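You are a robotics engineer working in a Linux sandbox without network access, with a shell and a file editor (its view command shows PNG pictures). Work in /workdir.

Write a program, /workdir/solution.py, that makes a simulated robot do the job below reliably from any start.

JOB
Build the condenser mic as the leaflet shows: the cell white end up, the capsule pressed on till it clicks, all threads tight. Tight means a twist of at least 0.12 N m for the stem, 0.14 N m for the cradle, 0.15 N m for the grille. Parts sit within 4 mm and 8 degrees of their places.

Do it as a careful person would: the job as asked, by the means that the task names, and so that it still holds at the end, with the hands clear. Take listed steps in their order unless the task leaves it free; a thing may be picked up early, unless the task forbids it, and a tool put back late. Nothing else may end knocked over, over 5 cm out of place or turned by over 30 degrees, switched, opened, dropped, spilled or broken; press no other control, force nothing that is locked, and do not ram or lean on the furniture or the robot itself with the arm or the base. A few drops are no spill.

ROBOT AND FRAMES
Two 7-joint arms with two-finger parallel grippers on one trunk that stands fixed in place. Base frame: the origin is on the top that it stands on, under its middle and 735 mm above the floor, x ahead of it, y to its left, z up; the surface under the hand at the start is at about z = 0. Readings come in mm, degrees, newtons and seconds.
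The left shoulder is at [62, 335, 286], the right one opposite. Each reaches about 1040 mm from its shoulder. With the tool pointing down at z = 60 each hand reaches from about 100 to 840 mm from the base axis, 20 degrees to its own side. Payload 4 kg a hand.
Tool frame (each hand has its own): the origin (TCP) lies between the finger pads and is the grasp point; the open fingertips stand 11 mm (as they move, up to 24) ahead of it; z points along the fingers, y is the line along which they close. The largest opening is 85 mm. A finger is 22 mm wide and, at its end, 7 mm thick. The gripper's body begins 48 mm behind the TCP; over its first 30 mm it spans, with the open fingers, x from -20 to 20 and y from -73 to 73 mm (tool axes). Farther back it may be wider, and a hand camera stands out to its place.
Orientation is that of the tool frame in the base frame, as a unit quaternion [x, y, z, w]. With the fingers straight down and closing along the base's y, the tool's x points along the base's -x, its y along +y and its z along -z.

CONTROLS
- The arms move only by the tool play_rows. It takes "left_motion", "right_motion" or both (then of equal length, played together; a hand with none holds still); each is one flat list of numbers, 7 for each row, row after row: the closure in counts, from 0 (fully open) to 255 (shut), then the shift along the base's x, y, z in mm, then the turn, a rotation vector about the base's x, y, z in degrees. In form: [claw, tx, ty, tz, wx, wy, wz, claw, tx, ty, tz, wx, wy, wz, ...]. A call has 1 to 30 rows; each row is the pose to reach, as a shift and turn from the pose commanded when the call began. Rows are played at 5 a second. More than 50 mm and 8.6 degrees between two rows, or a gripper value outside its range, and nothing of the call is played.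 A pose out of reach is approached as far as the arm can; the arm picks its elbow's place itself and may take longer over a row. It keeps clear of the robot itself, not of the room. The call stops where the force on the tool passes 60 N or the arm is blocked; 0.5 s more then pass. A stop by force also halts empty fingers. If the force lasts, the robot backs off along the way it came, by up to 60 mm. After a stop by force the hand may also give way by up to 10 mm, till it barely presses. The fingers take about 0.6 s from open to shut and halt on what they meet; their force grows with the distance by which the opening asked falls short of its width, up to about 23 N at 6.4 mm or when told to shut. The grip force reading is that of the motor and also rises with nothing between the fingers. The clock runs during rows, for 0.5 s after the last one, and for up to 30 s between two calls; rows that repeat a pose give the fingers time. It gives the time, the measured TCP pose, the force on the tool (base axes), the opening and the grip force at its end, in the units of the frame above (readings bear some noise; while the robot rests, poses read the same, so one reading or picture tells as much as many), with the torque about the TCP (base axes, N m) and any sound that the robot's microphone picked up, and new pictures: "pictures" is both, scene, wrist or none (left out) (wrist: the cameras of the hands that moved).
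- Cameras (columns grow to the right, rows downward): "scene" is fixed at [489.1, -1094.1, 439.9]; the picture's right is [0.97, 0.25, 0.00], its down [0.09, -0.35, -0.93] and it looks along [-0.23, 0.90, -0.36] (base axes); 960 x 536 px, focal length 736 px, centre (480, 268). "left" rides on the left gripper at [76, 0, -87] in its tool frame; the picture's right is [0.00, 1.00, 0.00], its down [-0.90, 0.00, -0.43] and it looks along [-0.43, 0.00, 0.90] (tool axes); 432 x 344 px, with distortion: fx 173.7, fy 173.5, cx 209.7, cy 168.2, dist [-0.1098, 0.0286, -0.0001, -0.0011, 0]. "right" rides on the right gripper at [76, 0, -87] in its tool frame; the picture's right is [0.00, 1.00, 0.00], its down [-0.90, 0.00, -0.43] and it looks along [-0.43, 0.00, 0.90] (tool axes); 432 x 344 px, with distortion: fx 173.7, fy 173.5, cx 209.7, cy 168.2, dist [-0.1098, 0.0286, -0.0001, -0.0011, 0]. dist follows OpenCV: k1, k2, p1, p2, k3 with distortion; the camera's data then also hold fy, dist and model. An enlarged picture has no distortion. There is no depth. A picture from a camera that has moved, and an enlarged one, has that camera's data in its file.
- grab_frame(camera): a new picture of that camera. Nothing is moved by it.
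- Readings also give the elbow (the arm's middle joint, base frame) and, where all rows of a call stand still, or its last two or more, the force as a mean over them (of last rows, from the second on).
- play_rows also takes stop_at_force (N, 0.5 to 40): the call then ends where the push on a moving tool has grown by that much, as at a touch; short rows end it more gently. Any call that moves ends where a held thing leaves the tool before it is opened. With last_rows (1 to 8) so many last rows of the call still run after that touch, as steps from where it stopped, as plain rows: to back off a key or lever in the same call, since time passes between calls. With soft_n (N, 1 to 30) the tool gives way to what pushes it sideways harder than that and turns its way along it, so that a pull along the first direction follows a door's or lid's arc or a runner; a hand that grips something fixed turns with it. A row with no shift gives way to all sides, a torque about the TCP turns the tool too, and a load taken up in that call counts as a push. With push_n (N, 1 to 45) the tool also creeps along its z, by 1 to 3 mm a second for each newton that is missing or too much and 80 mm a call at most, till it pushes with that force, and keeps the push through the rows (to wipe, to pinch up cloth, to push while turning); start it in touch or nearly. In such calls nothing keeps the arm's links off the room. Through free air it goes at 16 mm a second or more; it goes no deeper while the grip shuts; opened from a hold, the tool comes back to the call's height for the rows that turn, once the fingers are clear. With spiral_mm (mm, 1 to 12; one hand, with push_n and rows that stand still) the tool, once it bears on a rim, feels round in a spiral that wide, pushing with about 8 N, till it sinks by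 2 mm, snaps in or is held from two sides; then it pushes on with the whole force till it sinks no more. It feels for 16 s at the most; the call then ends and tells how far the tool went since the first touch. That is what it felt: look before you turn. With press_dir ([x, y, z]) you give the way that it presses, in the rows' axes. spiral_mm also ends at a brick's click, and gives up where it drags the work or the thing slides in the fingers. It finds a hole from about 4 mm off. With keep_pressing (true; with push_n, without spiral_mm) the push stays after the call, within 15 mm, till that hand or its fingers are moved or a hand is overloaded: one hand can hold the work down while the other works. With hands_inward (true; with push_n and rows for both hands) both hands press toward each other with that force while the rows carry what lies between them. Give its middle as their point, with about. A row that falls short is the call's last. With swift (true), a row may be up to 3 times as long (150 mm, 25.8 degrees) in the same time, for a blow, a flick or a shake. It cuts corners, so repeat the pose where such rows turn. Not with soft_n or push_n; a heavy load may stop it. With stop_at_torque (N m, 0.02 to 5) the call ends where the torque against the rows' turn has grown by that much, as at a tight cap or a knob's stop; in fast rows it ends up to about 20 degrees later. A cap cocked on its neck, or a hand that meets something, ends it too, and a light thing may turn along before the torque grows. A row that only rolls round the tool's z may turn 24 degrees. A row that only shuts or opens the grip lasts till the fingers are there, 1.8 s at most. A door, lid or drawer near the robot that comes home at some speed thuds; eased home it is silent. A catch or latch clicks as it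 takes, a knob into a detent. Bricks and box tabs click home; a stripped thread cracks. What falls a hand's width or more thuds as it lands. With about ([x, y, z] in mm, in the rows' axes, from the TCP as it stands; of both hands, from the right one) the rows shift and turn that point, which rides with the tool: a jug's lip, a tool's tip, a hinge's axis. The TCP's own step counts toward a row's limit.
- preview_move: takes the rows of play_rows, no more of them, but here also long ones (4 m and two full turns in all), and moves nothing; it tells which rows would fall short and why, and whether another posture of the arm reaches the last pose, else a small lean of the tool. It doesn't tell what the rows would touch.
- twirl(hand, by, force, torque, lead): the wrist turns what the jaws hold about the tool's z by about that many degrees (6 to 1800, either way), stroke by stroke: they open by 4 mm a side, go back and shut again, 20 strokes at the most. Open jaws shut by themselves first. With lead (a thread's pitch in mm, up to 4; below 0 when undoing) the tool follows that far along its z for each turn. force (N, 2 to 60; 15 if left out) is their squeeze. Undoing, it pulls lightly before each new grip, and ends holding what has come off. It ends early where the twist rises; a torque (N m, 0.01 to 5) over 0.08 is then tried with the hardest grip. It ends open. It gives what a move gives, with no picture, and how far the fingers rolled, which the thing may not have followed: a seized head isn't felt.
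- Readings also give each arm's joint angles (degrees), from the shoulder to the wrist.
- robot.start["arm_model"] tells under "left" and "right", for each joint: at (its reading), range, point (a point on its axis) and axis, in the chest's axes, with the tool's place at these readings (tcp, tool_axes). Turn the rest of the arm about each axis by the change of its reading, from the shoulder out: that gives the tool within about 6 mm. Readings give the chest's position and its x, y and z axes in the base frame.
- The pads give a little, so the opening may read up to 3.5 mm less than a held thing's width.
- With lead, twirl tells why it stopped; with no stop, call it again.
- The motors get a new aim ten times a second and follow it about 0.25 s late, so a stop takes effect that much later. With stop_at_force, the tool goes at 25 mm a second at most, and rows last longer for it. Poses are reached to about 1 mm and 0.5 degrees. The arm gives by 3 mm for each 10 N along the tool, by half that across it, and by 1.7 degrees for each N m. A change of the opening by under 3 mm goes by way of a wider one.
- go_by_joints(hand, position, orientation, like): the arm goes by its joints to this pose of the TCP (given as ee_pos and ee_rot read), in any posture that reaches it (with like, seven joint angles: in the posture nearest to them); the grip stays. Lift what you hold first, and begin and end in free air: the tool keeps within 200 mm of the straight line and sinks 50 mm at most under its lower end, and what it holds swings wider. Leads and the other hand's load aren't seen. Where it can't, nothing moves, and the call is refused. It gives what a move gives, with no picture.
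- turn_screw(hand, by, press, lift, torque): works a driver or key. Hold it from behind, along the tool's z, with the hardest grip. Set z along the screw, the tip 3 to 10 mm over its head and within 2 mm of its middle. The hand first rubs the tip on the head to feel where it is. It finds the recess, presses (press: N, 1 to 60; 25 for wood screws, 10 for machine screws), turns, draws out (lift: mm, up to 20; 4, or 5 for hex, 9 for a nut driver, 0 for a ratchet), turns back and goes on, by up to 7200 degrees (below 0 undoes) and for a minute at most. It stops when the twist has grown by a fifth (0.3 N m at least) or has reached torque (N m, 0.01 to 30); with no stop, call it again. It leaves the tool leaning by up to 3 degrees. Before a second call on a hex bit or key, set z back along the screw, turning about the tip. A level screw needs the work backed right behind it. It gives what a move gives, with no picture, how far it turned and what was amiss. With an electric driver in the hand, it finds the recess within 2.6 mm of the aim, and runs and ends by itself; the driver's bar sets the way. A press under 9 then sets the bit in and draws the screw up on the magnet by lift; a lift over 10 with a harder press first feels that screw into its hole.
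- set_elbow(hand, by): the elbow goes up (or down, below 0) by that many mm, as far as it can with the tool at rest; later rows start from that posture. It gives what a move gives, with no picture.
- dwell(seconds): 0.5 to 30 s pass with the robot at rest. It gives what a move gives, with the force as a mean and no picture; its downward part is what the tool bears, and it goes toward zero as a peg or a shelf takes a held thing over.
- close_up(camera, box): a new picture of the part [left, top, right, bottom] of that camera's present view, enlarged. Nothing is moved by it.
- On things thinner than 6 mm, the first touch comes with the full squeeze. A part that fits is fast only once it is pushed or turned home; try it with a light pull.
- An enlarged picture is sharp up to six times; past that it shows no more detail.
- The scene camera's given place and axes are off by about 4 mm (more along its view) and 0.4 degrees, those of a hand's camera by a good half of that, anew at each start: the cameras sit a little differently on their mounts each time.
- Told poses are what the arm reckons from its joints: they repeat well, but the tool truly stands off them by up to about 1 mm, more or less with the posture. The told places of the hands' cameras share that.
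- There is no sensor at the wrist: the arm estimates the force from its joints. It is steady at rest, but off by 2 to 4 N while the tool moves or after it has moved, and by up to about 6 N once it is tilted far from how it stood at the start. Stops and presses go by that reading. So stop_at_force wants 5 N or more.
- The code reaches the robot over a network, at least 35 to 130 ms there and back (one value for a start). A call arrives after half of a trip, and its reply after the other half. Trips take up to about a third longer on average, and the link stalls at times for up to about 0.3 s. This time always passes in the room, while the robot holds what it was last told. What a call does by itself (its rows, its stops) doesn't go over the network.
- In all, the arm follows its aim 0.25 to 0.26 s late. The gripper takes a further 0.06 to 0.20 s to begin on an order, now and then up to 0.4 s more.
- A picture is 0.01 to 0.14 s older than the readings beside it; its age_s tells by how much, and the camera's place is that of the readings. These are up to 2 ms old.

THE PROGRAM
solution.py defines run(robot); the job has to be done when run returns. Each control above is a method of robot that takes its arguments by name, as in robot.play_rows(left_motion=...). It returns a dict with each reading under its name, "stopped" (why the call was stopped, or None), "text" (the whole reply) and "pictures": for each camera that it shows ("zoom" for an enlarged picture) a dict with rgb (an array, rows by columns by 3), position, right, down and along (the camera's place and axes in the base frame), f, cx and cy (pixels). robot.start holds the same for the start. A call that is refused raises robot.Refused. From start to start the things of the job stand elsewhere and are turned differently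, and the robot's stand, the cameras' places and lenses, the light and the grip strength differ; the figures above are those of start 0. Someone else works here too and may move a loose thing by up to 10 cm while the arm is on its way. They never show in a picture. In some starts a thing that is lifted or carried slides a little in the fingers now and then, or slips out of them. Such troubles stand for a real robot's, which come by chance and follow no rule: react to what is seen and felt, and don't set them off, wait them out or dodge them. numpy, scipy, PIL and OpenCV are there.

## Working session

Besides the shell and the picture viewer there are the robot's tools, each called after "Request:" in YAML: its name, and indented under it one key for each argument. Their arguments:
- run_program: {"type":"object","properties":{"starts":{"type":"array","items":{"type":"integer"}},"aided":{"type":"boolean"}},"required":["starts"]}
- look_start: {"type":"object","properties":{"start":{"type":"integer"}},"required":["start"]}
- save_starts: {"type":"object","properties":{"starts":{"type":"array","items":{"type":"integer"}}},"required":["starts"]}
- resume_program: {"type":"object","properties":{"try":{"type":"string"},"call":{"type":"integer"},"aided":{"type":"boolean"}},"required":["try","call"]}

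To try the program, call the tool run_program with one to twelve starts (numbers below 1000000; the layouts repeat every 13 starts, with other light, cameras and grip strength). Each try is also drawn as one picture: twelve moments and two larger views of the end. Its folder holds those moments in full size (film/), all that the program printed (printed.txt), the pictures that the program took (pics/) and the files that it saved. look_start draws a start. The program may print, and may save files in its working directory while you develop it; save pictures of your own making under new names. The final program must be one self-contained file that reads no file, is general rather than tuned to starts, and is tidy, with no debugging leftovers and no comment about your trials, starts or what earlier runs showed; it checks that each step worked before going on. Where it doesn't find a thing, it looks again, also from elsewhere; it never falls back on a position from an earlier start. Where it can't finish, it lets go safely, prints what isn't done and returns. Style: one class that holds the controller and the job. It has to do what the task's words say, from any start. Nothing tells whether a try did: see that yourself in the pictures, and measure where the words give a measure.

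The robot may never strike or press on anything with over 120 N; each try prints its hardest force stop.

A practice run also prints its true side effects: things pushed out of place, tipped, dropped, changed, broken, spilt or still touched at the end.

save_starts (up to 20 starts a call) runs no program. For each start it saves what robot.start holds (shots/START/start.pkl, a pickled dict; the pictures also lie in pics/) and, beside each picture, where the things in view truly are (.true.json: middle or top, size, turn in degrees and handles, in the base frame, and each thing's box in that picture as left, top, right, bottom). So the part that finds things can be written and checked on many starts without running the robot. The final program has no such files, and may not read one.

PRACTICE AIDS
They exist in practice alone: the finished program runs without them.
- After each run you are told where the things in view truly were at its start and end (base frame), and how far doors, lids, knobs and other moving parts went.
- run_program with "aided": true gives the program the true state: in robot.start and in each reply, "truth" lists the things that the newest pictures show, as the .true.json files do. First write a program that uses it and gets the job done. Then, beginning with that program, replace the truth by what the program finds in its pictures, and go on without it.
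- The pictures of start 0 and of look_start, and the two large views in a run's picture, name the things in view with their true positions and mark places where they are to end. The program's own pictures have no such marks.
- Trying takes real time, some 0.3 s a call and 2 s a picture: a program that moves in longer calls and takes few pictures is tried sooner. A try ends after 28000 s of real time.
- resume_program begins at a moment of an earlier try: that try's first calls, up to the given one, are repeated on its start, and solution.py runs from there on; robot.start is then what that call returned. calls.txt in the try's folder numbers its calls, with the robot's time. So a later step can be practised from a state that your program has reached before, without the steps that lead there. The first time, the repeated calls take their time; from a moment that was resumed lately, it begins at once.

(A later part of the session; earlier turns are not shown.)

```bash
cd /workdir/dev; cat src/47_find.py
```

```text
def add_colours(view, wood):
    """Notes for each pixel how much likelier each finish is there than the bare table or board."""
    likeness = np.stack([
        np.exp(-0.5 * np.square((view.tones - np.float32(wood + mean)) / np.float32(spread)).sum(-1))
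        for mean, spread in FINISHES.values()], -1)
    view.likeness = np.float16(likeness)
    view.odds = np.float16(np.log((likeness + 0.1) / (likeness[..., :2].max(-1, keepdims=True) + 0.1)))
    del view.tones
    view.known = view.blind.copy()
    return view


def paint(view, mask, solids, margin=1.0):
    """Marks where solids show in a picture."""
    for solid in solids:
        corners = np.vstack([ring_of(16) + UP, ring_of(16) - UP]) if solid.round else CORNERS
        corners = placed(corners * (solid.half + margin), solid.centre, solid.axes)
        depth = (corners - view.eye) @ view.axes[:, 2]
        if depth.max() > 20:
            near = depth < 20
            share = ((depth[~near, None] - 20) / (depth[~near, None] - depth[near]))[..., None]
            cut = corners[~near, None] + share * (corners[near] - corners[~near, None])
            pixels = project(view, np.vstack([corners[~near], cut.reshape(-1, 3)]))
            cv2.fillConvexPoly(mask, cv2.convexHull(np.round(pixels).astype(np.int32)), 1)


def showing(views, point, reach):
    """The views that show something within `reach` of a point."""
    return [view for view in views if is_in_view(view, point, reach)]


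def is_in_view(view, points, reach):
    depth = (points - view.eye) @ view.axes[:, 2]
    size = np.array(view.blind.shape[::-1])
    beyond = (np.abs(project(view, points) - size / 2) - size / 2).max(-1)
    return (depth > 30) & (beyond * depth < 1.3 * reach * view.f)


def seen_as(views, points, finishes):
    """For each view and point, how like one of the finishes it looks; NaN where it isn't seen."""
    columns = [list(FINISHES).index(finish) for finish in finishes]
    return np.array([np.where(sample(view.known, project(view, points), outside=1) < 0.01,
                              sample(np.float32(view.likeness[..., columns]).max(-1), project(view, points)), np.nan)
                     for view in views])


def grid(xs, ys, z=0.0):
    return np.stack(np.broadcast_arrays(np.asarray(xs)[None], np.asarray(ys)[:, None], z), -1)


def wood_tones(views):
    """The table's tones: the commonest that has the board's blue beside it."""
    pixels = np.vstack([view.tones[::4, ::4][view.blind[::4, ::4] == 0] for view in views])
    pixels = pixels[pixels[:, 0] > np.median(pixels[:, 0]) - 0.6]
    bins = np.arange(-1, 1.001, 0.02)
    counts = ndimage.gaussian_filter(np.histogram2d(pixels[:, 1], pixels[:, 2], [bins, bins])[0], 1)
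    blue = ndimage.shift(counts, -np.array(FINISHES["blue"][0][1:]) / 0.02, order=1)
    hue = bins[list(np.unravel_index(np.argmax(counts * blue), counts.shape))] + 0.01
    return np.median(pixels[norm(pixels[:, 1:] - hue) < 0.05], 0)


def find_board(views):
    """The blue board, with its y pointing away from the robot, or None."""
    places = grid(np.arange(-400, 1200, 8), np.arange(-1000, 1000, 8), BOARD_TOP)
    blue, wood = (np.nansum(seen_as(views, places, [finish]), 0) for finish in ("blue", "wood"))
    votes = np.clip(blue - wood, -1, 1).astype(np.float32)
    stencil = grid(np.arange(-320, 321, 8), np.arange(-320, 321, 8))
    best, board = 250, None
    for yaw in range(0, 180, 2):
        inside = np.all(np.abs(stencil @ turn(yaw * UP))[..., :2] < BOARD_HALF, -1)
        score = cv2.filter2D(votes, -1, inside.astype(np.float32), borderType=cv2.BORDER_CONSTANT)
        if score.max() > best:
            best, centre = score.max(), places.reshape(-1, 3)[score.argmax()] * (1, 1, 0)
            away = np.sign(heading(yaw + 90.0) @ centre)
            board = thing_at("board", centre, turn((yaw + 90 - 90 * away) * UP))
    if board:
        board = refine(board, views, (15, 15, 0, 0, 0, 3), blurs=(10, 6, 4, 2, 1, 0.5))
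        board.foot = None
    return board


def find_leaflet(views, board):
    """The leaning sheet behind the board, or None."""
    inside = grid(np.arange(-204, 205, 17), np.arange(4, 120, 14)).reshape(-1, 3)[:, (0, 2, 1)]
    around = np.array([(x, 0, z) for x in (-222, -216, 216, 222) for z in range(4, 120, 10)]
                      + [(x, 0, z) for x in range(-204, 205, 17) for z in (-4, -10)])
    sheet, signs = np.vstack([inside, around]), np.r_[np.ones(len(inside)), -np.ones(len(around))]
    papers = [(view.likeness[..., 2] - view.likeness[..., 0]) * (1 - view.known) for view in views]
    leaflet = thing_at("leaflet", board.base + board.axes @ (0, 170, 0), board.axes)
    for step, count in ((10, 10), (3, 4)):
        steps = step * np.arange(-count, count + 1)
        bases = placed(grid(1.6 * steps, steps).reshape(-1, 3), leaflet.base, board.axes)
        best, start = 40, leaflet.axes[:, 0]
        for yaw in 0.4 * steps[np.abs(steps) < 70]:
            along = turn(yaw * UP) @ start
            axes = np.stack([along, np.cross(UP, along), UP], -1) @ turn((-LEAFLET_LEAN, 0, 0))
            score = sum(sample(paper, project(view, placed(sheet, bases, axes))) @ signs
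                        for view, paper in zip(views, papers))
            if score.max() > best:
                best, leaflet = score.max(), thing_at("leaflet", bases[score.argmax()], axes)
        if best == 40:
            return None
    return refine(leaflet, views, (5, 5, 0, 0, 0, 2), blurs=(3, 2, 1, 0.5), pivot=leaflet.base)


def find_heaps(views, board):
    """Rods that stand for whatever else lies on the table and is bigger than any part."""
    places = placed(grid(np.arange(-640, 641, 4), np.arange(-280, 400, 4), 8.0), board.base, board.axes)
    bare = np.fmax.reduce(seen_as(views, places, ["wood", "blue"]), 0)
    room = 4 * ndimage.distance_transform_edt(ndimage.binary_closing(bare < 0.05, iterations=2))
    pieces = ndimage.label(room > 10)[0]
    room[~np.isin(pieces, pieces[room > 40])] = 0
    heaps = []
    while room.max() > 12 and len(heaps) < 40:
        centre, radius = places.reshape(-1, 3)[room.argmax()] * (1, 1, 0), room.max()
        heaps.append(rod(centre, centre + min(1.6 * radius, 130) * UP, radius))
        room[norm((places - centre)[..., :2]) + room < 1.15 * radius + 12] = 0
    return heaps


def colour_evidence(name, views, bases, directions, skip=1):
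    """How well the pictures' colours speak for a round thing, for stacks of bases and axis directions.

    With `skip`, only one in so many patches of its surface is looked at.
    """
    evidence, middles = np.zeros(len(bases)), bases + directions * size_of(name)[1] / 2
    for view in views:
        shown = np.flatnonzero(is_in_view(view, middles, norm(size_of(name))))
        along, toward = directions[shown], unit(view.eye - middles[shown])
        slants = np.round(angle_between(along, toward) / 10) * 10
        side = unit(np.cross(along, toward) + 1e-6)
        axes = np.stack([np.cross(side, along), side, along], -1)
        for slant in set(slants):
            skin, these = skin_seen(name, slant, skip), slants == slant
            local = np.float32(view.axes.T @ axes[these]) @ np.float32(skin.points.T)
            local += np.float32((bases[shown[these]] - view.eye) @ view.axes)[..., None]
            column, row = (np.clip(float(view.f) * local[:, i] / local[:, 2] + float(view.centre[i] + 0.5),
                                   0, view.known.shape[1 - i] - 1).astype(int) for i in (0, 1))
            inside = (np.minimum(column, row) > 0) & (column + 1 < view.known.shape[1]) & (row + 1 < len(view.known))
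            patches = view.odds[row, column, skin.finishes] * (inside - inside * view.known[row, column])
            # Metal that mirrors the table looks like the table.
            shows_table = skin.is_mirror & (axes[these, 2] @ skin.mirrored.T < 0.25)
            evidence[shown[these]] += np.where(shows_table, np.maximum(patches, 0) / 2, patches) @ skin.areas
    return evidence


def stances(name, board, places):
    """The places and axis directions that a part may rest in: on flat ground, or against a step in it."""
    radius, length = size_of(name)
    ground = ground_height(board, places)
    near, far = (ground_height(board, places[:, None] + reach * ring_of(24)) for reach in (radius + 4, length / 2 + 4))
    kinds = [(places, [UP, -UP, *ring_of(24)]),
             (places[near.max(1) > ground], [side * turn(lean * way) @ UP for side in (1, -1)
                                             for lean in (14, 27) for way in ring_of(4)]),
             (places[np.ptp(far, axis=1) > 0], [unit(way + rise * UP) for rise in (-0.3, 0.3) for way in ring_of(16)])]
    return (np.vstack([np.repeat(where, len(ways), 0) for where, ways in kinds]),
            np.vstack([np.tile(ways, (len(where), 1)) for where, ways in kinds]) @ board.axes.T)


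def settle_on_edges(guess, views, board, blurs):
    """Fits a part as it stands on flat ground, or freely where it lies or leans."""
    if abs(guess.axes[2, 2]) > 0.999:
        fitted = refine(guess, views, (5, 5, 0.5, 0, 0, 0), blurs)
    else:
        fitted = refine(guess, views, (5, 5, 2, 8, 8, 8), blurs)
    colours = colour_evidence(guess.name, views, fitted.base[None], fitted.axes[None, :, 2])[0]
    fitted.colours = colours
    fitted.score = (colours + 8 * fitted.evidence) * (1 if fitted.axes[2, 2] > 0.99999 else 0.92)
    return fitted


def find_part(name, views, board, places):
    """The likeliest pose of a loose part with its middle over one of the places, or None."""
    radius, length = size_of(name)
    finishes = set(skin_of(name)[3]) - {"brass", "bore"}
    heights = np.arange(5, length + 15, 12)[:, None, None] * UP
    views = showing(views, places.mean((0, 1)), norm(np.ptp(places, (0, 1))) / 2 + 50)
    hints = [seen_as(views, places + height, finishes) > 0.3 for height in heights]
    hints = np.any([hint.sum(0) >= min(len(views), 2 if len(views) > 8 else 1) for hint in hints], 0)
    reach = int(max(radius, length / 3) / norm(places[0, 1] - places[0, 0])) | 1
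    places = places[ndimage.uniform_filter(hints.astype(float), reach + 2) > 0.1]
    middles, directions = stances(name, board, places)
    if not len(middles):
        return None
    axes = axes_along(directions)
    bases = np.vstack([resting_bases(name, board, middles[i:i + 5000], axes[i:i + 5000])
                       for i in range(0, len(middles), 5000)])
    likeliest = np.argsort(-colour_evidence(name, views, bases, directions, skip=7))[:4000]
    middles, directions, bases, axes = (stack[likeliest] for stack in (middles, directions, bases, axes))
    evidence, fits = colour_evidence(name, views, bases, directions), []
    evidence *= np.where(np.abs(directions[:, 2]) > 0.999, 1.25, 1)
    top, tried = evidence.max(), np.zeros(len(middles))
    while len(fits) < 10 and evidence.max() > max(0.35 * top, 40):
        i = evidence.argmax()
        near = showing(views, middles[i], length + radius)
        fits.append(settle_on_edges(thing_at(name, bases[i], axes[i]), near, board, (3, 2, 1.2, 0.7, 0.4)))
        alike = (angle_between(directions, directions[i]) < 25) & (
            (np.abs(directions[:, 2]) > 0.999) == (abs(directions[i, 2]) > 0.999))
        apart = norm(middles - middles[i])
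        tried += apart < 30
        evidence[alike & (apart < 10) | (tried > 4)] = 0
    return max(fits, key=lambda fit: fit.score, default=None)


def find_foot(views, board, places, axes):
    """The likeliest pose of the foot with its middle over one of the places, if in doubt with these axes."""
    places = places.reshape(-1, 3)
    on_board = np.all(np.abs((places - board.base) @ board.axes)[:, :2] < BOARD_HALF, -1)
    bases = places * (1, 1, 0) + BOARD_TOP * on_board[:, None] * UP
    base = bases[colour_evidence("foot", views, bases, UP + 0 * bases, skip=5).argmax()]
    views = showing(views, base, 60)
    if not views:
        return None
    base = refine(thing_at("foot", base, axes), views, (8, 8, 0, 0, 0, 0), (6, 4, 2, 1)).base
    turns = [axes @ turn(yaw * UP) for yaw in range(0, 360, 6)]
    marks = [sum(edge_clues(view, thing_at("socket", base, turned), 1.5)[3].sum() for view in views)
             for turned in turns]
    fits = [refine(thing_at("foot", base, start), views, (3, 3, 0, 0, 0, 3))
            for start in (axes, turns[np.argmax(marks)])]
    return fits[1] if fits[1].evidence > 1.05 * fits[0].evidence else fits[0]


def fit_at_rest(guess, views, board):
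    """Fits a part whose place is known to a few mm. One view doesn't tell its height or its lean."""
    rest = resting_bases(guess.name, board, middle_of(guess), guess.axes)
    start = thing_at(guess.name, rest if abs(rest[2] - guess.base[2]) < 3.5 else guess.base, guess.axes)
    return refine(start, views, (4, 4, 0.05, 0, 0, 4 * (abs(guess.axes[2, 2]) < 0.999)))


def tool_slack(axes, slack):
    """Shifts along and turns about the tool's axes, as ways to move for `refine`."""
    return np.diag(slack) @ np.kron(np.eye(2), axes.T)


def fit_in_hand(held, views, position, axes):
    """Fits a part between the pads: as it was gripped, unless it shows clearly better as having slid."""
    def fit(sunk, slack, blurs):
        start = thing_at(held.name, held.base + sunk * axes[:, 2], held.axes)
        return refine(start, views, tool_slack(axes, slack), blurs, pivot=position + 12 * axes[:, 2])

    firm = fit(0, (0.7, 0.15, 0.4, 0.3, 0.5, 0.1), (1, 0.6, 0.4, 0.2, 0.2))
    slid = max((fit(sunk, (2, 0.3, 4, 3, 4, 2), (3, 2, 1.2, 0.7, 0.4, 0.2, 0.2)) for sunk in (0, -6, 6, 12)),
               key=lambda each: each.support)
    return slid if slid.support > firm.support + 0.05 else firm


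def fit_filter_in_hand(held, views, position, axes):
    """Fits the pop filter, which the camera sees edge-on, by where its dark shape ends."""
    def rise_at(points, outward, spread):
        """How much brighter it is just outside of points in the tool frame than just inside."""
        across = points[:, None, None] + np.outer(spread, (0, 1, 0))[:, None]
        steps = outward[:, None, None] * np.array([0.25, 0.5, 0.9, 1.4])[:, None]
        outside, inside = (np.fmax.reduce([
            sample(np.exp(view.tones[..., 0]), project(view, position + (across + side * steps) @ axes.T), np.nan)
            for view in views]) for side in (1, -1))
        return np.nan_to_num(outside - inside).mean((1, 2))

    local, eye = into_frame(held, position, axes), (views[0].eye - position) @ axes
    middle, radius = middle_of(local), size_of("filter")[0]
    slides = grid(np.arange(-6, 6, 0.15), np.arange(-5, 25, 0.25)).reshape(-1, 3)[:, (0, 2, 1)]
    back = (eye - middle - slides) * (1, 0, 1)
    slant = np.degrees(np.arccos(radius / norm(back)))[:, None]
    rims = [np.einsum("nij,nj->ni", turn(side * slant * (0, 1, 0)), unit(back)) for side in (-1, 1)]
    rises = sum(rise_at(middle + slides + radius * rim, rim, (-2.7, 2.7)) for rim in rims)
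    centre = middle + slides[np.argmax(rises - 0.5 * np.abs(slides[:, 0]) - 0.1 * np.abs(slides[:, 2]))]
    swings = turn(np.arange(-8, 8, 0.04)[:, None] * (0, 1, 0))
    corners = centre + swings @ (end_of(local)[0] - middle + (BLOCKS["filter"][0][1][0], 0, 0))
    rises = rise_at(corners, unit(np.cross((0, 1, 0), corners - eye)), (-1.2, 0, 1.2))
    swing = swings[rises.argmax()]
    found = out_of_frame(thing_at("filter", centre + swing @ (local.base - middle), swing @ local.axes),
                         position, axes)
    fit = refine(found, views, tool_slack(axes, (0, 0.3, 0, 0.4, 0, 0.2)),
                 (1, 0.6, 0.4, 0.2, 0.2), pivot=position + 12 * axes[:, 2])
    fit.support *= rises.max() > 8
    return fit


def is_white_end_up(cell, view):
    """Whether the cell's flank is greener at its lower end than at its upper end."""
    side = unit(np.cross(np.cross(cell.axes[:, 2], view.eye - cell.base), cell.axes[:, 2]))
    spots = cell.base + 7 * side + np.array([[5, 7, 9, 11], [40, 42, 44, 46]])[..., None] * cell.axes[:, 2]
    low, high = np.median(sample(view.tones[..., 1], project(view, spots)), 1)
    return low < high
```

```bash
cd /workdir/dev; cat src/50_motion.py
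```

```text
class Setback(Exception):
    """A step went wrong in a way that a fresh look and another attempt may mend."""


class MicBuilder:
    """Controls the robot and does the job."""

    def __init__(self, robot):
        self.robot = robot
        self.state = dict(robot.start)
        chest, chest_axes = np.array(self.state["chest position"]), np.array(self.state["chest axes"])
        self.arms = {h: arm_from(robot.start["arm_model"][h], chest, chest_axes) for h in HANDS}
        self.aim = {h: self.pose(h) for h in HANDS}  # the commanded poses
        self.width = dict.fromkeys(HANDS, OPEN)  # the commanded openings
        self.load = dict.fromkeys(HANDS)  # what each hand holds, in its tool frame
        self.cameras = {h: thing_at("camera", CAMERA.offset, turn(CAMERA.turn)) for h in HANDS}
        self.wood = {}  # the table's tones in each camera
        self.random = np.random.default_rng(1)
        self.hand = None  # the hand that worked last
        self.board = None
        self.things = {}  # the foot, the leaflet and the parts by name, as last seen
        self.heaps = []  # solids for all else on the table
        self.put_on = []  # the parts that are on the foot
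        self.unseen = []  # those of them that were only felt to go in
        self.turned = dict.fromkeys(STEPS, 0.0)  # how far each has been screwed down
        self.idle_twists = {name: [] for name in THREADS}  # the readings while each ran freely
        self.clicked = False  # whether the capsule's catch has been heard to take
        self.popped = False  # and to let go again
        self.vantages = itertools.cycle((-20, -90, 40))  # how far across the board surveys are made

    # -----------------------------------------------------------------------------------------
    # Readings and plain moves
    # -----------------------------------------------------------------------------------------
    def call(self, control, **arguments):
        try:
            reply = getattr(self.robot, control)(**arguments)
        except self.robot.Refused as refusal:
            raise Setback(f"{control} was refused: {refusal}") from None
        self.state.update(reply)
        heard = " ".join(line for line in reply["text"].splitlines() if line.startswith("heard"))
        for sound in re.findall("snap|click|pop", heard):
            self.popped = sound == "pop"
            self.clicked |= not self.popped and "cell" in self.put_on
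        return reply

    def pose(self, hand):
        return (np.array(self.state[hand + "_ee_pos"]),
                Rotation.from_quat(self.state[hand + "_ee_rot"]).as_matrix())

    def posture(self, hand):
        return np.array(self.state[hand + "_joint angles"])

    def opening(self, hand):
        return self.state[hand + "_opening"]

    def force(self, hand):
        return np.array(self.state[hand + "_wrist_force"])

    def twist(self, hand):
        """The torque that resists a tightening turn."""
        return self.state[hand + "_torque"][2]

    def carried(self, hand):
        """What a hand holds, in the base frame."""
        return out_of_frame(self.load[hand], *self.pose(hand))

    def shift(self, hand, by=(0, 0, 0), roll=(0, 0, 0), step=25.0, turn_step=8.0, rows=1, **options):
        """Shifts and turns the tool along a straight line. Tells whether it went all the way."""
        by, roll = np.array(by, float), np.array(roll, float)
        count = max(rows, int(np.ceil(max(norm(by) / step, norm(roll) / turn_step))))
        claw = float(np.clip(3 * (OPEN - self.width[hand]), 0, 255))
        while count:
            now = min(count, 30)
            part_by, part_roll = by * now / count, roll * now / count
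            motion = [float(value) for t in np.arange(1, now + 1) / now
                      for value in (claw, *(t * part_by), *(t * part_roll))]
            reply = self.call("play_rows", pictures="none", **{hand + "_motion": motion}, **options)
            if reply["stopped"] or "out of reach" in reply["text"] or "push_n" in options:
                self.aim[hand] = self.pose(hand)
                return False
            position, axes = self.aim[hand]
            self.aim[hand] = position + part_by, turn(part_roll) @ axes
            by, roll, count = by - part_by, roll - part_roll, count - now
        return True

    def glide(self, hand, position, axes, **options):
        """Goes straight to a pose. Tells whether it got there."""
        start, start_axes = self.aim[hand]
        return self.shift(hand, position - start, turn_between(start_axes, axes), **options)

    def settle(self, hand, position, axes):
        """Goes to a pose through free air and takes out what the arm lags behind its aim."""
        if not self.glide(hand, position, axes, step=15):
            raise Setback(f"the {hand} hand was stopped in free air")
        for _ in range(3):
            here, here_axes = self.pose(hand)
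            roll = turn_between(here_axes, axes)
            if norm(position - here) < 0.3 and norm(roll) < 0.25:
                break
            self.shift(hand, np.clip(position - here, -2, 2), np.clip(roll, -1, 1))

    def lower(self, hand, by, force=6.0, step=1.5):
        """Goes down gently till the push has grown by `force`. Tells how far it got."""
        start = self.pose(hand)[0][2]
        self.shift(hand, -by * UP, step=step, stop_at_force=force)
        return start - self.pose(hand)[0][2]

    def grip(self, hand, width):
        self.width[hand] = float(np.clip(width, 0, OPEN))
        self.shift(hand)

    def close_on(self, hand, name):
        """Shuts the fingers and checks that the part is between them."""
        self.grip(hand, 0)
        self.shift(hand)
        self.check_grip(hand, name)

    def check_grip(self, hand, name):
        if not -3.6 < self.opening(hand) - GRIPS[name].width < 2:
            self.load[hand] = None
            raise Setback(f"the {name} is not between the fingers")

    def let_go(self, hand, name):
        """Opens the fingers. A part that could topple first comes to rest between them."""
        if name in ("cell", "filter"):
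            self.grip(hand, GRIPS[name].width + 3.5)
            self.shift(hand, rows=3)
        self.grip(hand, GRIPS[name].width + PLAY)
        self.load[hand] = None

    def back_off(self, hand, by=HOVER):
        self.shift(hand, -by * self.pose(hand)[1][:, 2], step=20)

    # -----------------------------------------------------------------------------------------
    # What is in the way
    # -----------------------------------------------------------------------------------------
    def on_board(self, x, y, z=BOARD_TOP):
        """A point given along and across the board, with y toward the leaflet."""
        return self.board.base + self.board.axes @ (x, y, z)

    def in_holder(self, name):
        base, rotation = HOLDERS[name]
        return out_of_frame(thing_at(name, base, turn(rotation)), self.board.base, self.board.axes)

    def floor(self):
        table = [box((0, 0, -500), np.eye(3), (3000, 3000, 500))]
        return table + (solids_of(self.board)[:1] if self.board else [])

    def arm_solids(self, hand, posture):
        position, axes, points, _ = forward(self.arms[hand], posture)
        upper, fore = unit(points[3] - points[1]), unit(points[5] - points[3])
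        spread = self.opening(hand) / 2
        blocks = [((0, 0, -3), (12, spread + 14, 27)), ((0, 0, -55), (20, max(spread + 35, 60), 40)),
                  ((22, 0, -125), (76, 48, 42))]
        return [rod(points[1] - 50 * upper, points[3] + 50 * upper, LINK_RADIUS),
                rod(points[3], points[5] + 50 * fore, LINK_RADIUS),
                rod(points[5], position - 140 * axes[:, 2], LINK_RADIUS),
                *(box(position + axes @ centre, axes, half) for centre, half in blocks)]

    def scenery(self, without=()):
        """Solids for the robot's trunk and all that stands on the table."""
        solids = TRUNK + [rod(arm.shoulder * (1, 1, 0), arm.shoulder - 40 * UP, 48)
                          for arm in self.arms.values()]
        solids += self.heaps + (solids_of(self.board)[1:] if self.board else [])
        return solids + [solid for name, thing in self.things.items() if name not in without
                         for solid in solids_of(thing)]

    def obstacles(self, hand, without=(), parked=False):
        """All that an arm must keep clear of, with the other arm where it is or parked."""
        other = OTHER[hand]
        posture = self.parking_posture(other) if parked else self.posture(other)
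        solids = self.scenery(without) + self.arm_solids(other, posture)
        if self.board:
            solids.append(box(self.on_board(0, WALL + 500), self.board.axes, (3000, 500, 3000)))
        if self.board and "leaflet" not in self.things:
            solids.append(box(self.on_board(0, 360, 0), self.board.axes, (400, 200, 270)))
        return solids

    def carried_balls(self, hand):
        balls = hand_balls(self.opening(hand))
        return np.vstack([balls, balls_of(self.load[hand])]) if self.load[hand] else balls

    def postures_gap(self, hand, postures, solids, balls):
        """The least gap of the whole arm from the solids, and of the hand from its upper arm."""
        position, axes, points, _ = forward(self.arms[hand], postures)
        cloud = placed(balls[:, :3], position, axes)
        shoulder, upper = points[:, 1, None], (points[:, 3] - points[:, 1])[:, None]
        along = np.clip(np.sum((cloud - shoulder) * upper, -1) / np.sum(upper ** 2, -1), 0, 1)
        own = (norm(cloud - shoulder - along[..., None] * upper) - balls[:, 3]).min(1) - 48
        return np.minimum.reduce([own, gap(solids, cloud, balls[:, 3]),
                                  gap(solids, link_balls(points), LINK_RADIUS)])

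    def postures_for(self, hand, positions, axes):
        """For a stack of poses: the better of the wrist's two postures, and its room to the ends."""
        plain, plain_room = inverse(self.arms[hand], positions, axes)
        other, other_room = inverse(self.arms[hand], positions, axes, flipped=True)
        flip = (plain_room < 0) & (other_room > plain_room) | (
            (np.abs(plain[:, 4]) > 110) & (other_room > 0))
        return np.where(flip[:, None], other, plain), np.where(flip, other_room, plain_room)

    def tips_gap(self, positions, axes, width, solids=None):
        """How far the fingertips stay from solids, or else from the ground, in a stack of poses."""
        tips = hand_balls(width)[:6, :3]
        return gap(solids or self.floor(), placed(np.vstack([tips, tips * (1, -1, 1)]), positions, axes), 0)

    def hardship(self, hand, positions, axes, width, solids, lift=LIFT):
        """How awkward each grasp pose is to reach along the fingers and to leave upward.

        It is infinite where the arm can't do that or something is in the way.
        """
        shut = self.tips_gap(positions, axes, width, solids + self.floor())
        cost = np.where(shut > 1, 0.3 * angle_between(axes[:, :, 2], -UP) + 10 / np.maximum(shut, 1), np.inf)
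        balls, first = hand_balls(min(width + PLAY, OPEN)), np.zeros((len(cost), 7))
        for back, up in ((0, 0), (HOVER, 0), (HOVER / 3, 0), (0, lift)):
            live = np.flatnonzero(cost < np.inf)
            if len(live):
                postures, room = self.postures_for(
                    hand, positions[live] - back * axes[live, :, 2] + up * UP, axes[live])
                if back == up == 0:
                    first[live] = postures
                    cost[live] += 0.2 * np.maximum(np.abs(postures[:, 4]) - 60, 0) + 15 * (postures[:, 5] < 0)
                smooth = (room > 0) & (np.abs(postures - first[live]).max(1) < 50)
                cost[live[~smooth]] = np.inf
                live, postures, room = live[smooth], postures[smooth], room[smooth]
            if len(live):
                free = self.postures_gap(hand, postures, solids, balls)
                cost[live] += np.where(free > 2.5, 40 / (np.maximum(free, 2.5) - 1) + 20 / (room + 2), np.inf)
                body = balls[balls[:, 2] < -20]
                cost[live[self.postures_gap(hand, postures, self.floor(), body) < 1]] = np.inf
        return cost

    # -----------------------------------------------------------------------------------------
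    # Long moves
    # -----------------------------------------------------------------------------------------
    def route(self, hand, goal):
        """Postures that lead to `goal` by straight runs of the joints, clear of everything."""
        arm, start = self.arms[hand], self.posture(hand)
        solids, balls = self.floor() + self.obstacles(hand), self.carried_balls(hand)
        ends = np.array([start, goal])
        end_gaps = self.postures_gap(hand, ends, solids, balls)
        end_places = forward(arm, ends)[0]

        @functools.cache
        def is_clear(a, b):
            run = np.linspace(nodes[a], nodes[b], int(np.abs(nodes[a] - nodes[b]).max() / 2) + 3)
            away = norm(forward(arm, run)[0][:, None] - end_places)
            wanted = np.minimum(25, (np.minimum(end_gaps - 1.5, 0.7 * end_gaps) + 0.1 * away).min(1))
            return all(np.all(self.postures_gap(hand, run[::skip], solids, balls) > wanted[::skip])
                       for skip in (6, 1))

        nodes = ends
        for extra in (0, 40, 120, 300):
            share = self.random.choice([0, 0, 0.5, 1, 1], (extra, 1))
            more = start + share * (goal - start)
            more += self.random.random((extra, 1)) * (
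                self.random.normal(size=(extra, 7)) * (20, 25, 0, 30, 25, 25, 10) - (0, 40, 0, 20, 0, 0, 0))
            more = np.clip(more, arm.limits[:, 0] + 8, arm.limits[:, 1] - 8)
            if extra:
                nodes = np.vstack([nodes, more[self.postures_gap(hand, more, solids, balls) > 12]])
            cost = norm(nodes[:, None] - nodes) + 40
            queue, reached = [(cost[0, 1], 0.0, (0,))], set()
            while queue:
                _, so_far, path = heapq.heappop(queue)
                last = path[-1]
                if last in reached or (last and not is_clear(path[-2], last)):
                    continue
                if last == 1:
                    return nodes[list(path)]
                reached.add(last)
                for n in set(range(len(nodes))) - reached:
                    total = so_far + cost[last, n]
                    heapq.heappush(queue, (total + (n != 1) * 1.5 * cost[n, 1], total, path + (n,)))
        raise Setback(f"no clear way for the {hand} arm")

    def swing(self, hand, start, end, pose=None, splits=2):
        """One straight run of the joints, taken in halves where the robot refuses the whole."""
        position, axes = pose or forward(self.arms[hand], end)[:2]
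        try:
            reply = self.call("go_by_joints", hand=hand, position=position.tolist(), like=end.tolist(),
                              orientation=Rotation.from_matrix(axes).as_quat().tolist())
        except Setback:
            self.log("refused", hand, start.round(), end.round(), self.posture(hand).round())
            if not splits:
                raise
            self.swing(hand, start, (start + end) / 2, None, splits - 1)
            return self.swing(hand, (start + end) / 2, end, pose, splits - 1)
        self.aim[hand] = self.pose(hand) if reply["stopped"] else (position, axes)
        if self.load[hand]:
            self.check_grip(hand, self.load[hand].name)
        if reply["stopped"]:
            raise Setback(f"the {hand} arm was stopped on its way")

    def travel(self, hand, goal, pose=None):
        """Takes the arm to a posture (and exactly to `pose`, if given) by its joints."""
        route = self.route(hand, goal)
        stops = [route[0]]
        for a, b in zip(route, route[1:]):
            track = forward(self.arms[hand], np.linspace(a, b, 9))[0]
            off_line = track - np.linspace(track[0], track[-1], 9)
            bulge = max(norm(off_line).max() / 100, (track[[0, -1], 2].min() - track[:, 2].min()) / 20)
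            stops += list(np.linspace(a, b, int(np.ceil(np.sqrt(max(bulge, 1)))) + 1)[1:])
        for start, end in zip(stops, stops[1:]):
            self.swing(hand, start, end, pose if end is stops[-1] else None)

    def travel_to(self, hand, positions, axes, penalty=0.0):
        """Goes to the handiest of some poses, and tells which."""
        positions = np.broadcast_to(positions, (len(axes), 3))
        postures, room = self.postures_for(hand, positions, axes)
        free = self.postures_gap(hand, postures, self.floor() + self.obstacles(hand), self.carried_balls(hand))
        cost = 0.1 * np.abs(postures - self.posture(hand)).max(1) + np.maximum(30 - free, 0) + penalty
        cost[(room < 0) | (free < 1)] = np.inf
        best = cost.argmin()
        if cost[best] == np.inf:
            raise Setback(f"the {hand} arm finds no clear pose")
        self.travel(hand, postures[best], (positions[best].copy(), axes[best]))
        return best

    def parking_posture(self, hand):
        """The arm stood up, out of the other's way."""
        arm = self.arms[hand]
        toward = self.board.base - arm.shoulder if self.board else (1, 0)
        posture = np.array([np.degrees(np.arctan2(toward[1], toward[0])), -5, 0, 35, 0, 15, 0]) * arm.signs
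        posture[6] = np.clip(self.posture(hand)[6], -100, 100)
        return posture

    def work_with(self, hand):
        """Gives a hand the table to itself."""
        self.hand, other = hand, OTHER[hand]
        if self.pose(other)[0][2] < 1000:
            self.travel(other, self.parking_posture(other))
```

```bash
cd /workdir/dev; cat src/60_look.py
```

```text
    # -----------------------------------------------------------------------------------------
    # Looking
    # -----------------------------------------------------------------------------------------
    def pixel_of(self, hand, point):
        """Where a point shows in the hand camera's own, distorted picture."""
        lens, camera = self.robot.start["pictures"][hand], out_of_frame(self.cameras[hand], *self.pose(hand))
        local = (point - camera.base) @ camera.axes
        slope = local[:2] / max(local[2], 1)
        bend = min(slope @ slope, 3)
        return (lens["cx"], lens["cy"]) + lens["f"] * slope * (1 + lens["dist"][0] * bend + lens["dist"][1] * bend ** 2)

    def snap(self, hand, pixel, zoom, masked=True):
        """An enlarged view from a hand's camera."""
        half = PICTURE / 2 / zoom
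        middle = np.clip(pixel, half, PICTURE - half)
        frame = [int(round(side)) for side in (*(middle - half), *(middle + half))]
        picture = self.call("close_up", camera=hand, box=frame)["pictures"]["zoom"]
        camera = out_of_frame(self.cameras[hand], *self.pose(hand))
        view = view_of(picture, camera.base, camera.axes)
        if masked:
            paint(view, view.blind, finger_solids(*self.pose(hand), self.opening(hand)))
        return view

    def look(self, hand, point, reach, behind=()):
        """A view of all within `reach` of a point, blind where the things `behind` may hide it."""
        far = norm(point - out_of_frame(self.cameras[hand], *self.pose(hand)).base)
        view = self.snap(hand, self.pixel_of(hand, point), np.clip(0.9 * far / reach, 1.3, 6))
        paint(view, view.blind, [solid for thing in behind for solid in solids_of(thing)], margin=1.5)
        return view

    def look_around(self, hand):
        """Views of all that the camera sees past the fingers."""
        return [self.snap(hand, (u, v), 3) for v in (55, 160) for u in (72, 210, 348)]

    def calibrate(self, hand):
        """Finds how the camera sits on its mount from where it sees the open fingers."""
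        self.grip(hand, OPEN)
        position, axes = self.pose(hand)
        views = [self.snap(hand, self.pixel_of(hand, position + side * axes[:, 1]), 5, masked=False)
                 for side in (-45, 45)]
        fingers = refine(thing_at("fingers", position, axes), views, (3, 3, 3, 0.25, 0.25, 0.25),
                         blurs=(4, 3, 2, 1.2, 0.7, 0.4, 0.2, 0.1, 0.1), pivot=views[0].eye)
        if fingers.support < 0.5:
            raise Setback(f"the {hand} camera doesn't see its fingers well")
        self.cameras[hand] = into_frame(thing_at("camera", views[0].eye, views[0].axes), fingers.base, fingers.axes)

    def glimpse_board(self):
        """Finds the board roughly, from where the cameras are."""
        picture = self.call("grab_frame", camera="scene")["pictures"]["scene"]
        scene = view_of(picture, np.array(picture["position"]),
                        np.array([picture["right"], picture["down"], picture["along"]]).T)
        views = [scene] + [self.snap(hand, PICTURE / 2, 1.02) for hand in HANDS]
        return find_board([add_colours(view, wood_tones([view])) for view in views])

    def colour_in(self, hand, views, without):
        """Readies views for a search: adds their colours and masks what is known to be there."""
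        if hand not in self.wood:
            self.wood[hand] = wood_tones(views + [self.snap(hand, PICTURE / 2, 1.02)])
        for view in views:
            add_colours(view, self.wood[hand])
            self.mask_known(view, without)
        return views

    def mask_known(self, view, without):
        """Masks what is known to be in a view, but not the ring's bar and the foot: a part may lie on them."""
        view.known, on_foot = view.blind.copy(), np.zeros_like(view.blind)
        foot = solids_of(self.things["foot"])[:1] if "foot" in self.things else []
        grounds = np.array([solid.centre for solid in solids_of(self.board)[-1:] + foot])
        paint(view, view.known, [s for s in self.scenery(without) if norm(s.centre - grounds).min() > 1], margin=2)
        if "leaflet" in self.things:
            paint(view, view.known, solids_of(self.things["leaflet"]), margin=4)
        paint(view, on_foot, foot if "foot" not in without else [], margin=2)
        view.odds[on_foot > 0] *= [finish not in ("dark", "bore") for finish in FINISHES]

    def view_from_above(self, x, y):
        """Views of the table round a place by the board, from whichever hand can stand over it."""
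        yaws = np.tile([0, -20, 20, -40, 40, -70, 70], 6)
        stands = np.repeat([(0, 0, 330), (0, 40, 350), (0, -40, 330), (0, 80, 400), (-50, 40, 350), (50, 40, 350)], 7, 0)
        positions = placed(stands + (x, y, 0), self.board.base, self.board.axes)
        axes = self.board.axes @ fingers_down(90 + yaws)
        penalty = np.abs(yaws) + 30 * (np.arange(len(yaws)) // 7)
        hand = min(HANDS, key=lambda h: np.min(penalty + 40 * (h != self.hand)
                                               + 1000 * (self.postures_for(h, positions, axes)[1] < 0)))
        self.work_with(hand)
        self.grip(hand, OPEN)
        self.travel_to(hand, positions, axes, penalty)
        return self.colour_in(hand, self.look_around(hand), without=STEPS)

    def survey(self):
        """Looks over the whole table and finds everything that isn't on the foot yet."""
        for name in set(STEPS) - set(self.put_on):
            self.things.pop(name, None)
        along = (190, 0, -190) if self.hand != "left" else (-190, 0, 190)
        y = next(self.vantages)
        views = [view for x in along for view in self.view_from_above(x, y)]
        if "foot" not in self.things:
            self.find_fixtures(views)
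        loose = [name for name in ("filter",) + LOOSE if name not in self.put_on]
        for view in views:
            self.mask_known(view, without=loose)
        for name in sorted(loose, key=lambda name: name not in HOLDERS):
            if name in HOLDERS:
                self.note(refine(self.in_holder(name), views, (2, 2, 0, 0, 0, 2)))
            if name not in self.things:
                self.search(name, views, self.on_board(0, -10, 0), (380, 250))
            for view in views:
                paint(view, view.known, solids_of(self.things[name]) if name in self.things else [], 1.5)

    def find_fixtures(self, views):
        """Finds the board, the leaflet, the foot and whatever else is big."""
        board = find_board(views)
        leaflet = board and find_leaflet(views, board)
        if not leaflet or board.support < 0.4:
            raise Setback("the board and the leaflet were not found")
        self.board, self.things["leaflet"] = board, leaflet
        if not self.note(find_foot(views, board, self.places_round(board.base, (280, 130)), board.axes)):
            raise Setback("the foot was not found")
        board.foot = self.things["foot"]
        for view in views:
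            self.mask_known(view, without=())
            paint(view, view.known, solids_of(board.foot) + solids_of(self.in_holder("filter")), 2)
        self.heaps = find_heaps(views, board)

    def note(self, fit):
        """Takes a fitted pose for true if the pictures bear it out."""
        if fit and fit.support > 0.3:
            self.things[fit.name] = fit
            return True
        return False

    def places_round(self, middle, reach):
        """A grid on the table, within some reach of a point along and across the board."""
        return placed(grid(*(np.arange(-r, r + 1, 4) for r in reach)), middle * (1, 1, 0), self.board.axes)

    def search(self, name, views, middle, reach):
        return self.note(find_part(name, views, self.board, self.places_round(middle, reach)))

    def refit(self, hand, name):
        """Looks closely at where a loose part should be. Tells whether it is there."""
        thing = self.things[name]
        if name == "filter":
            view = self.look(hand, thing.base - 25 * thing.axes[:, 1], 75)
            return self.note(refine(thing, [view], (2, 2, 0.5, 0.5, 0.5, 2)))
        view = self.look(hand, middle_of(thing), norm(size_of(name) * (1, 0.5)) + 8)
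        return self.note(fit_at_rest(thing, [view], self.board))

    def confirm(self, hand, name):
        """Makes sure that a loose part is still about where it was, and else seeks it nearby."""
        last = middle_of(self.things[name])
        if self.refit(hand, name) and norm(middle_of(self.things[name]) - last) < 8:
            return
        del self.things[name]
        self.seek_nearby(hand, name, last)
        raise Setback(f"the {name} was not where it had been")

    def seek_nearby(self, hand, name, last):
        views = self.colour_in(hand, self.look_around(hand), without=[name])
        return self.search(name, views, last, (140, 140))

    def refit_load(self, hand):
        """Measures how a part sits in the fingers. Tells whether that could be seen."""
        self.check_grip(hand, self.load[hand].name)
        held, (position, axes) = self.carried(hand), self.pose(hand)
        if held.name == "filter":
            views = [self.look(hand, held.base, 48), self.look(hand, end_of(held)[0], 25)]
            fit = fit_filter_in_hand(held, views, position, axes)
        else:
            views = [self.look(hand, middle_of(held), norm(size_of(held.name) * (1, 0.5)) + 12)]
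            fit = fit_in_hand(held, views, position, axes)
        if held.name == "cell" and not is_white_end_up(fit, views[0]):
            self.log("FLIPPED")
            fit.base, fit.axes = 2 * middle_of(fit) - fit.base, fit.axes * (1, -1, -1)
        if fit.support > 0.25:
            self.load[hand] = into_frame(fit, position, axes)
        return fit.support > 0.25

    def slant_of_load(self, hand):
        """How far the held part's axis is off the line of the fingers."""
        return angle_between(end_of(self.load[hand])[1], -UP)

    def tips_on_load(self, hand):
        """How high the fingertips stand on the held part."""
        return self.load[hand].base[2] - tip_reach(GRIPS[self.load[hand].name].width)

    def sits_well(self, hand):
        """Whether a part can be put on as it is held: about straight, and with the fingertips out of the way."""
        name = self.load[hand].name
        lowest = {"cell": 17, "capsule": -4, "ring": -7}.get(name, 0)
        return name == "filter" or self.slant_of_load(hand) < 20 and self.tips_on_load(hand) > lowest

    def check_load(self, hand):
        if not self.refit_load(hand) or not self.sits_well(hand):
            raise Setback(f"the {self.load[hand].name} sits amiss in the fingers")

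    def move_mic(self, by):
        for part in ["foot"] + self.put_on:
            self.things[part].base = self.things[part].base + by

    def seek_mic(self, hand):
        """Looks from higher up for where the foot stands now."""
        stack, foot = ["foot"] + self.put_on, self.things["foot"]
        self.shift(hand, 90 * UP)
        views = self.colour_in(hand, self.look_around(hand), without=stack)
        fit = find_foot(views, self.board, self.places_round(foot.base, (140, 140)), foot.axes)
        if fit and fit.support > 0.3:
            self.move_mic(fit.base - foot.base)
            foot.axes = fit.axes

    def check_mount(self, hand, name, socket=False):
        """Measures where the foot or a part on it stands, and moves the whole mic's place with it."""
        thing, stack = self.things[name], ["foot"] + self.put_on
        before = [self.things[part] for part in stack[stack.index(name) + 1:]]
        shape = thing
        if name == "body" and "capsule" in stack and "grille" not in stack:
            shape, before = thing_at("head", thing.base, thing.axes), []
        before += [self.carried(hand)] if self.load[hand] else []
        if name == "foot":
            views = [self.look(hand, thing.base + 15 * UP, 70, before),
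                     self.look(hand, thing.base + 30 * UP + socket * thing.axes @ SOCKET, 30, before)]
        else:
            views = [self.look(hand, thing.base + (size_of(shape.name)[1] - 15) * UP, size_of(name)[0] + 18, before)]
        fit = refine(shape, views, (3, 3, 0.1, 0, 0, 3 * (name == "foot")))
        if socket:
            rim = refine(thing_at("socket", fit.base, fit.axes), views[1:], (1, 1, 0, 0, 0, 0), (0.7, 0.4, 0.2))
            self.log("socket", (rim.base - fit.base) @ fit.axes, rim.support)
            fit.base = rim.base
        self.seen = fit
        if fit.support < 0.25:
            self.seek_mic(hand)
            raise Setback(f"the {name} is not where it should be")
        self.move_mic(fit.base - thing.base)
        thing.axes = fit.axes

    def is_in_place(self, hand, name):
        """Whether a part is seen to stand in its place."""
        seat = self.things[name]
        if name == "filter":
            view = self.look(hand, seat.base, 50, [self.things[part] for part in self.put_on if part != name])
            fit = refine(seat, [view], (0.3, 0.3, 1, 3, 3, 2), (5, 3, 2, 1.2, 0.7, 0.4, 0.2), end_of(seat)[0])
            points, _, _, sure, _ = edge_clues(view, fit, 0.4)
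            shaft = sure[points[:, 2] < seat.base[2] - 40]
            self.log("shaft", len(shaft), shaft.mean(), fit.support)
            fit.support = min(fit.support, shaft.sum() / (len(shaft) + 1))
        else:
            view = self.look(hand, seat.base + (size_of(name)[1] - 5) * UP, size_of(name)[0] + 20)
            fit = refine(seat, [view], (0.5, 0.5, 4, 0, 0, 0))
        self.log("inspect", name, fit.base - seat.base, fit.support)
        self.seen = fit
        return fit.support > 0.25 and norm(fit.base - seat.base) < (8 if name == "filter" else 4)

    def look_from(self, hand, sides):
        """Rolls the hand till its camera is on one of some sides, given as turns from the foot's x, the best first."""
        axes = self.things["foot"].axes @ fingers_down(sides)
        self.travel_to(hand, self.aim[hand][0], axes, 20 * np.arange(len(sides)))

    def inspect(self, hand, name):
        """Checks from above a part that was put on, if need be from two sides, and else seeks it on the table."""
        if name == "filter":
            self.look_from(hand, (90, 70, 110, -90))
        if self.is_in_place(hand, name):
            return
        camera = self.pose(hand)[1][:, 0] @ self.things["foot"].axes
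        self.look_from(hand, np.degrees(np.arctan2(camera[1], camera[0])) + np.array([45, -45]))
        if self.is_in_place(hand, name):
            return
        seat = self.things[name]
        self.put_on.remove(name)
        self.survey()
        if name in self.things:
            self.turned[name] = 0.0
            raise Setback(f"the {name} did not stay on")
        self.things[name] = seat
        self.put_on.append(name)
        self.unseen.append(name)
```

```bash
cd /workdir/dev; cat src/70_handle.py
```

```text
    # -----------------------------------------------------------------------------------------
    # Choosing grasps and places
    # -----------------------------------------------------------------------------------------
    def seat_of(self, name, height):
        """A part in its place on the foot, with its lower end at a height over the foot's underside."""
        foot = self.things["foot"]
        if name == "filter":
            axes = foot.axes @ turn((90, 0, 0))
            return thing_at(name, foot.base + foot.axes @ SOCKET + height * UP - axes @ FILTER_TIP, axes)
        base = self.things[STEPS[name].on].base
        return thing_at(name, (*base[:2], foot.base[2] + height), np.eye(3))

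    def grasp_hardship(self, hand, thing, grasps, without=()):
        """How awkward each of a stack of grasps on a thing is, with the other arm parked."""
        solids = self.obstacles(hand, without=[thing.name, *without], parked=True)
        positions, axes = on_thing(thing, *grasps)
        return self.hardship(hand, positions.reshape(-1, 3), axes.reshape(-1, 3, 3),
                             GRIPS[thing.name].width, solids).reshape(positions.shape[:-1])

    def pick_cost(self, hand, thing, grasps):
        """How awkward each of a stack of grasps is, and how far the arms have to go for it."""
        postures = self.postures_for(hand, *on_thing(thing, *grasps))[0]
        return (self.grasp_hardship(hand, thing, grasps) + 20 * (hand != self.hand)
                + 0.05 * np.abs(postures - self.posture(hand)).max(1))

    def seat_hardship(self, hand, name, grasps):
        """How awkward each of a stack of grasps is when the part is put on."""
        mic = [] if name == "filter" else ["foot"] + self.put_on
        return self.grasp_hardship(hand, self.seat_of(name, STEPS[name].ends), grasps, mic)

    def direct_plans(self, thing):
        """Plans to take an upright part from above with a hand that can also put it on."""
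        plans, grasps = [], top_grasps(thing.name)
        for hand in HANDS if end_of(thing)[1][2] > 0.997 else ():
            at_seat = self.seat_hardship(hand, thing.name, grasps)
            if thing.name != "filter":
                at_seat = np.repeat(at_seat.reshape(-1, SPINS).min(1), SPINS)
                rise = grasps[0][:, 2] + tip_reach(GRIPS[thing.name].width) * grasps[1][:, 2, 2]
                at_seat[SPINS:] += 15 + 4 * (rise[SPINS:] - rise[0])
            cost = self.pick_cost(hand, thing, grasps) + at_seat
            plans.append(Record(cost=cost.min(), hand=hand, grasp=[part[cost.argmin()] for part in grasps], goal=None))
        return [plan for plan in plans if plan.cost < np.inf]

    def free_spots(self, name):
        """Open places on the board, the roomiest first, from where a hand can put the part on."""
        spots = placed(grid(np.arange(-220, 221, 20), (-45, -20, 5, 30), BOARD_TOP).reshape(-1, 3),
                       self.board.base, self.board.axes)
        room = np.minimum(gap(self.scenery(without=[name]), spots[:, None] + [[0, 0, 10], [0, 0, 60]], 0), 85)
        room -= norm(spots - self.board.base) / 20
        chosen = []
        for spot in spots[np.argsort(-room)][:np.sum(room > 35)]:
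            if all(norm(spot - other) > 65 for other in chosen) and len(chosen) < 5:
                if self.direct_plans(thing_at(name, spot, np.eye(3))):
                    chosen.append(spot)
        return chosen

    def moving_plans(self, thing, spots, directions):
        """Plans, the best first, to take a round part and set it on a spot with its axis in some direction."""
        name, width = thing.name, GRIPS[thing.name].width
        goals = [thing_at(name, resting_bases(name, self.board, spot, axes), axes)
                 for spot in spots for axes in axes_along(directions)]
        positions, axes, weakness = slanted_grasps(name)
        over_goal = self.tips_gap(*on_thing(goals[0], *spun(positions, axes, 4)), width).max(-1, keepdims=True)
        positions, axes = spun(positions, axes, SPINS)
        over = np.minimum(self.tips_gap(*on_thing(thing, positions, axes), width), over_goal)
        weakness = np.where(over > 1, weakness[..., None] + 4 * np.maximum(3 - over, 0), np.inf)
        rows, spins = np.nonzero(np.isfinite(weakness.min(1)))
        chosen = rows, weakness.argmin(1)[rows, spins], spins
        grasps, plans = (positions[chosen], axes[chosen]), []
        for hand in HANDS if len(rows) else ():
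            pick = self.pick_cost(hand, thing, grasps) + weakness[chosen]
            ranked = np.argsort(pick)[:np.isfinite(pick).sum()]
            best = ranked[np.unique(rows[ranked], return_index=True)[1]]
            unspun = [part[rows[best], chosen[1][best], 0] for part in (positions, axes)]
            for goal in goals if len(best) else ():
                cost = pick[best, None] + self.grasp_hardship(hand, goal, spun(*unspun, 12))
                i, spin = np.unravel_index(cost.argmin(), cost.shape)
                turned = goal.axes @ turn((30 * spin - 360 / SPINS * spins[best[i]]) * UP)
                plans.append(Record(cost=cost.min(), hand=hand, grasp=[part[best[i]] for part in grasps],
                                    goal=thing_at(name, goal.base, turned)))
        return sorted((plan for plan in plans if plan.cost < np.inf), key=lambda plan: plan.cost)

    def turning_plan(self, thing, spots, moves):
        """The first of at most so many moves that leave a part upright on a free spot, or None."""
        directions = (UP[None], ring_of(8) @ self.board.axes.T, -UP[None])[moves - 1]
        best = None
        for plan in self.moving_plans(thing, spots, directions)[:8]:
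            then = Record(cost=0) if moves == 1 else self.turning_plan(plan.goal, spots, moves - 1)
            plan.cost += then.cost + 20 if then else np.inf
            best = plan if plan.cost < (best.cost if best else np.inf) else best
            if best and moves != 2:
                break
        return best

    def plan_for(self, name):
        """How to take a part: to put it on at once, or to stand it up on a free spot first."""
        thing = self.things[name]
        plans = self.direct_plans(thing)
        if name != "filter" and all(plan.cost > 70 for plan in plans) and (spots := self.free_spots(name)):
            plans += filter(None, [self.turning_plan(thing, spots, 1)])
            for moves in (2, 3):
                plans = plans or list(filter(None, [self.turning_plan(thing, spots, moves)]))
        if not plans:
            del self.things[name]
            raise Setback(f"no hand can take the {name} where it is")
        return min(plans, key=lambda plan: plan.cost)

    # -----------------------------------------------------------------------------------------
    # Taking and setting down
    # -----------------------------------------------------------------------------------------
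    def reach_in(self, hand, name, position, axes, back):
        """Lines the open fingers up some way back from a grasp pose, and feels their way there."""
        self.settle(hand, position - back * axes[:, 2], axes)
        if not self.shift(hand, back * axes[:, 2], step=4, stop_at_force=8):
            self.shift(hand, -1.5 * axes[:, 2])
            if norm(self.pose(hand)[0] - position) > 3.5:
                raise Setback(f"the fingers met something on their way to the {name}")

    def take(self, hand, name, grasp):
        """Picks a part up, with a look from afar and another just before the fingers reach it."""
        def grasp_pose(back):
            tool = out_of_frame(thing_at("tool", *grasp), self.things[name].base, self.things[name].axes)
            return tool.base - back * tool.axes[:, 2], tool.axes

        tip = tip_reach(GRIPS[name].width)
        clear = min(tip - ((shell_of(name) - grasp[0]) @ grasp[1])[:, 2].min() + 8, HOVER)
        self.work_with(hand)
        self.grip(hand, GRIPS[name].width + PLAY)
        position, axes = grasp_pose(HOVER)
        self.travel_to(hand, position, axes[None])
        self.confirm(hand, name)
        self.settle(hand, *grasp_pose(clear))
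        self.confirm(hand, name)
        # The flat ring leaves the pads so little to hold that their tips may graze the ground.
        self.reach_in(hand, name, *grasp_pose(-1 if name == "ring" else 0), clear)
        held = into_frame(self.things[name], *self.pose(hand))
        self.close_on(hand, name)
        self.load[hand] = centred(held)
        del self.things[name]
        self.shift(hand, 12 * UP, step=4)
        self.shift(hand, (LIFT - 12) * UP, step=15)
        self.check_grip(hand, name)

    def set_down(self, hand, goal):
        """Sets the held part down in a pose at rest and lets go of it."""
        position, axes = tool_poses(self.load[hand], goal.base + LIFT * UP, goal.axes)
        self.travel_to(hand, position, axes[None])
        height = 8 if self.refit_load(hand) and goal.name != "filter" else 32
        now = self.carried(hand)
        axes = turn_onto(end_of(now)[1], end_of(goal)[1]) @ now.axes
        self.settle(hand, *tool_poses(self.load[hand], goal.base + height * UP, axes))
        self.lower(hand, height + 8, force=5, step=1)
        self.check_grip(hand, goal.name)
        middle = middle_of(self.carried(hand))
        self.let_go(hand, goal.name)
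        self.things[goal.name] = thing_at(goal.name, resting_bases(goal.name, self.board, middle, goal.axes), goal.axes)
        self.back_off(hand)
        self.confirm(hand, goal.name)

    def grasps_as_held(self, hand, count):
        """The hand's present grasp on its load, turned round the load's axis in so many steps."""
        held = self.load[hand]
        return spun(-held.base @ held.axes, held.axes.T, count)

    def put_aside(self, hand):
        """Puts the held part in its holder or on a free spot, upright if the grasp allows that.

        Where the fingertips stand out below it, it is let go as low as they permit.
        """
        name, grasps = self.load[hand].name, self.grasps_as_held(hand, 12)
        if name == "filter":
            return self.set_down(hand, self.in_holder(name))
        goals = [self.in_holder(name)] if name in HOLDERS else []
        goals += [thing_at(name, resting_bases(name, self.board, spot, axes), axes)
                  for axes, spot in itertools.product(axes_along([UP, *ring_of(8), -UP]), self.free_spots(name))]
        for goal in goals:
            short = 1.5 - self.tips_gap(*on_thing(goal, *grasps), GRIPS[name].width).max()
            goal.base += np.clip(short, 0, 14) * UP
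            cost = self.grasp_hardship(hand, goal, grasps)
            if cost.min() < np.inf:
                return self.set_down(hand, thing_at(name, goal.base, goal.axes @ turn(30 * cost.argmin() * UP)))
        raise Setback(f"there is no place to set the {name} down")

    def fetch(self, name):
        """Ends with a hand holding the part from above, and tells which."""
        if self.load[self.hand]:
            return self.hand
        for _ in range(4):
            if name not in self.things:
                self.survey()
            if name not in self.things:
                raise Setback(f"the {name} is nowhere to be seen")
            plan = self.plan_for(name)
            self.take(plan.hand, name, plan.grasp)
            if not plan.goal:
                return plan.hand
            self.set_down(plan.hand, plan.goal)
        raise Setback(f"the {name} could not be stood up")
```

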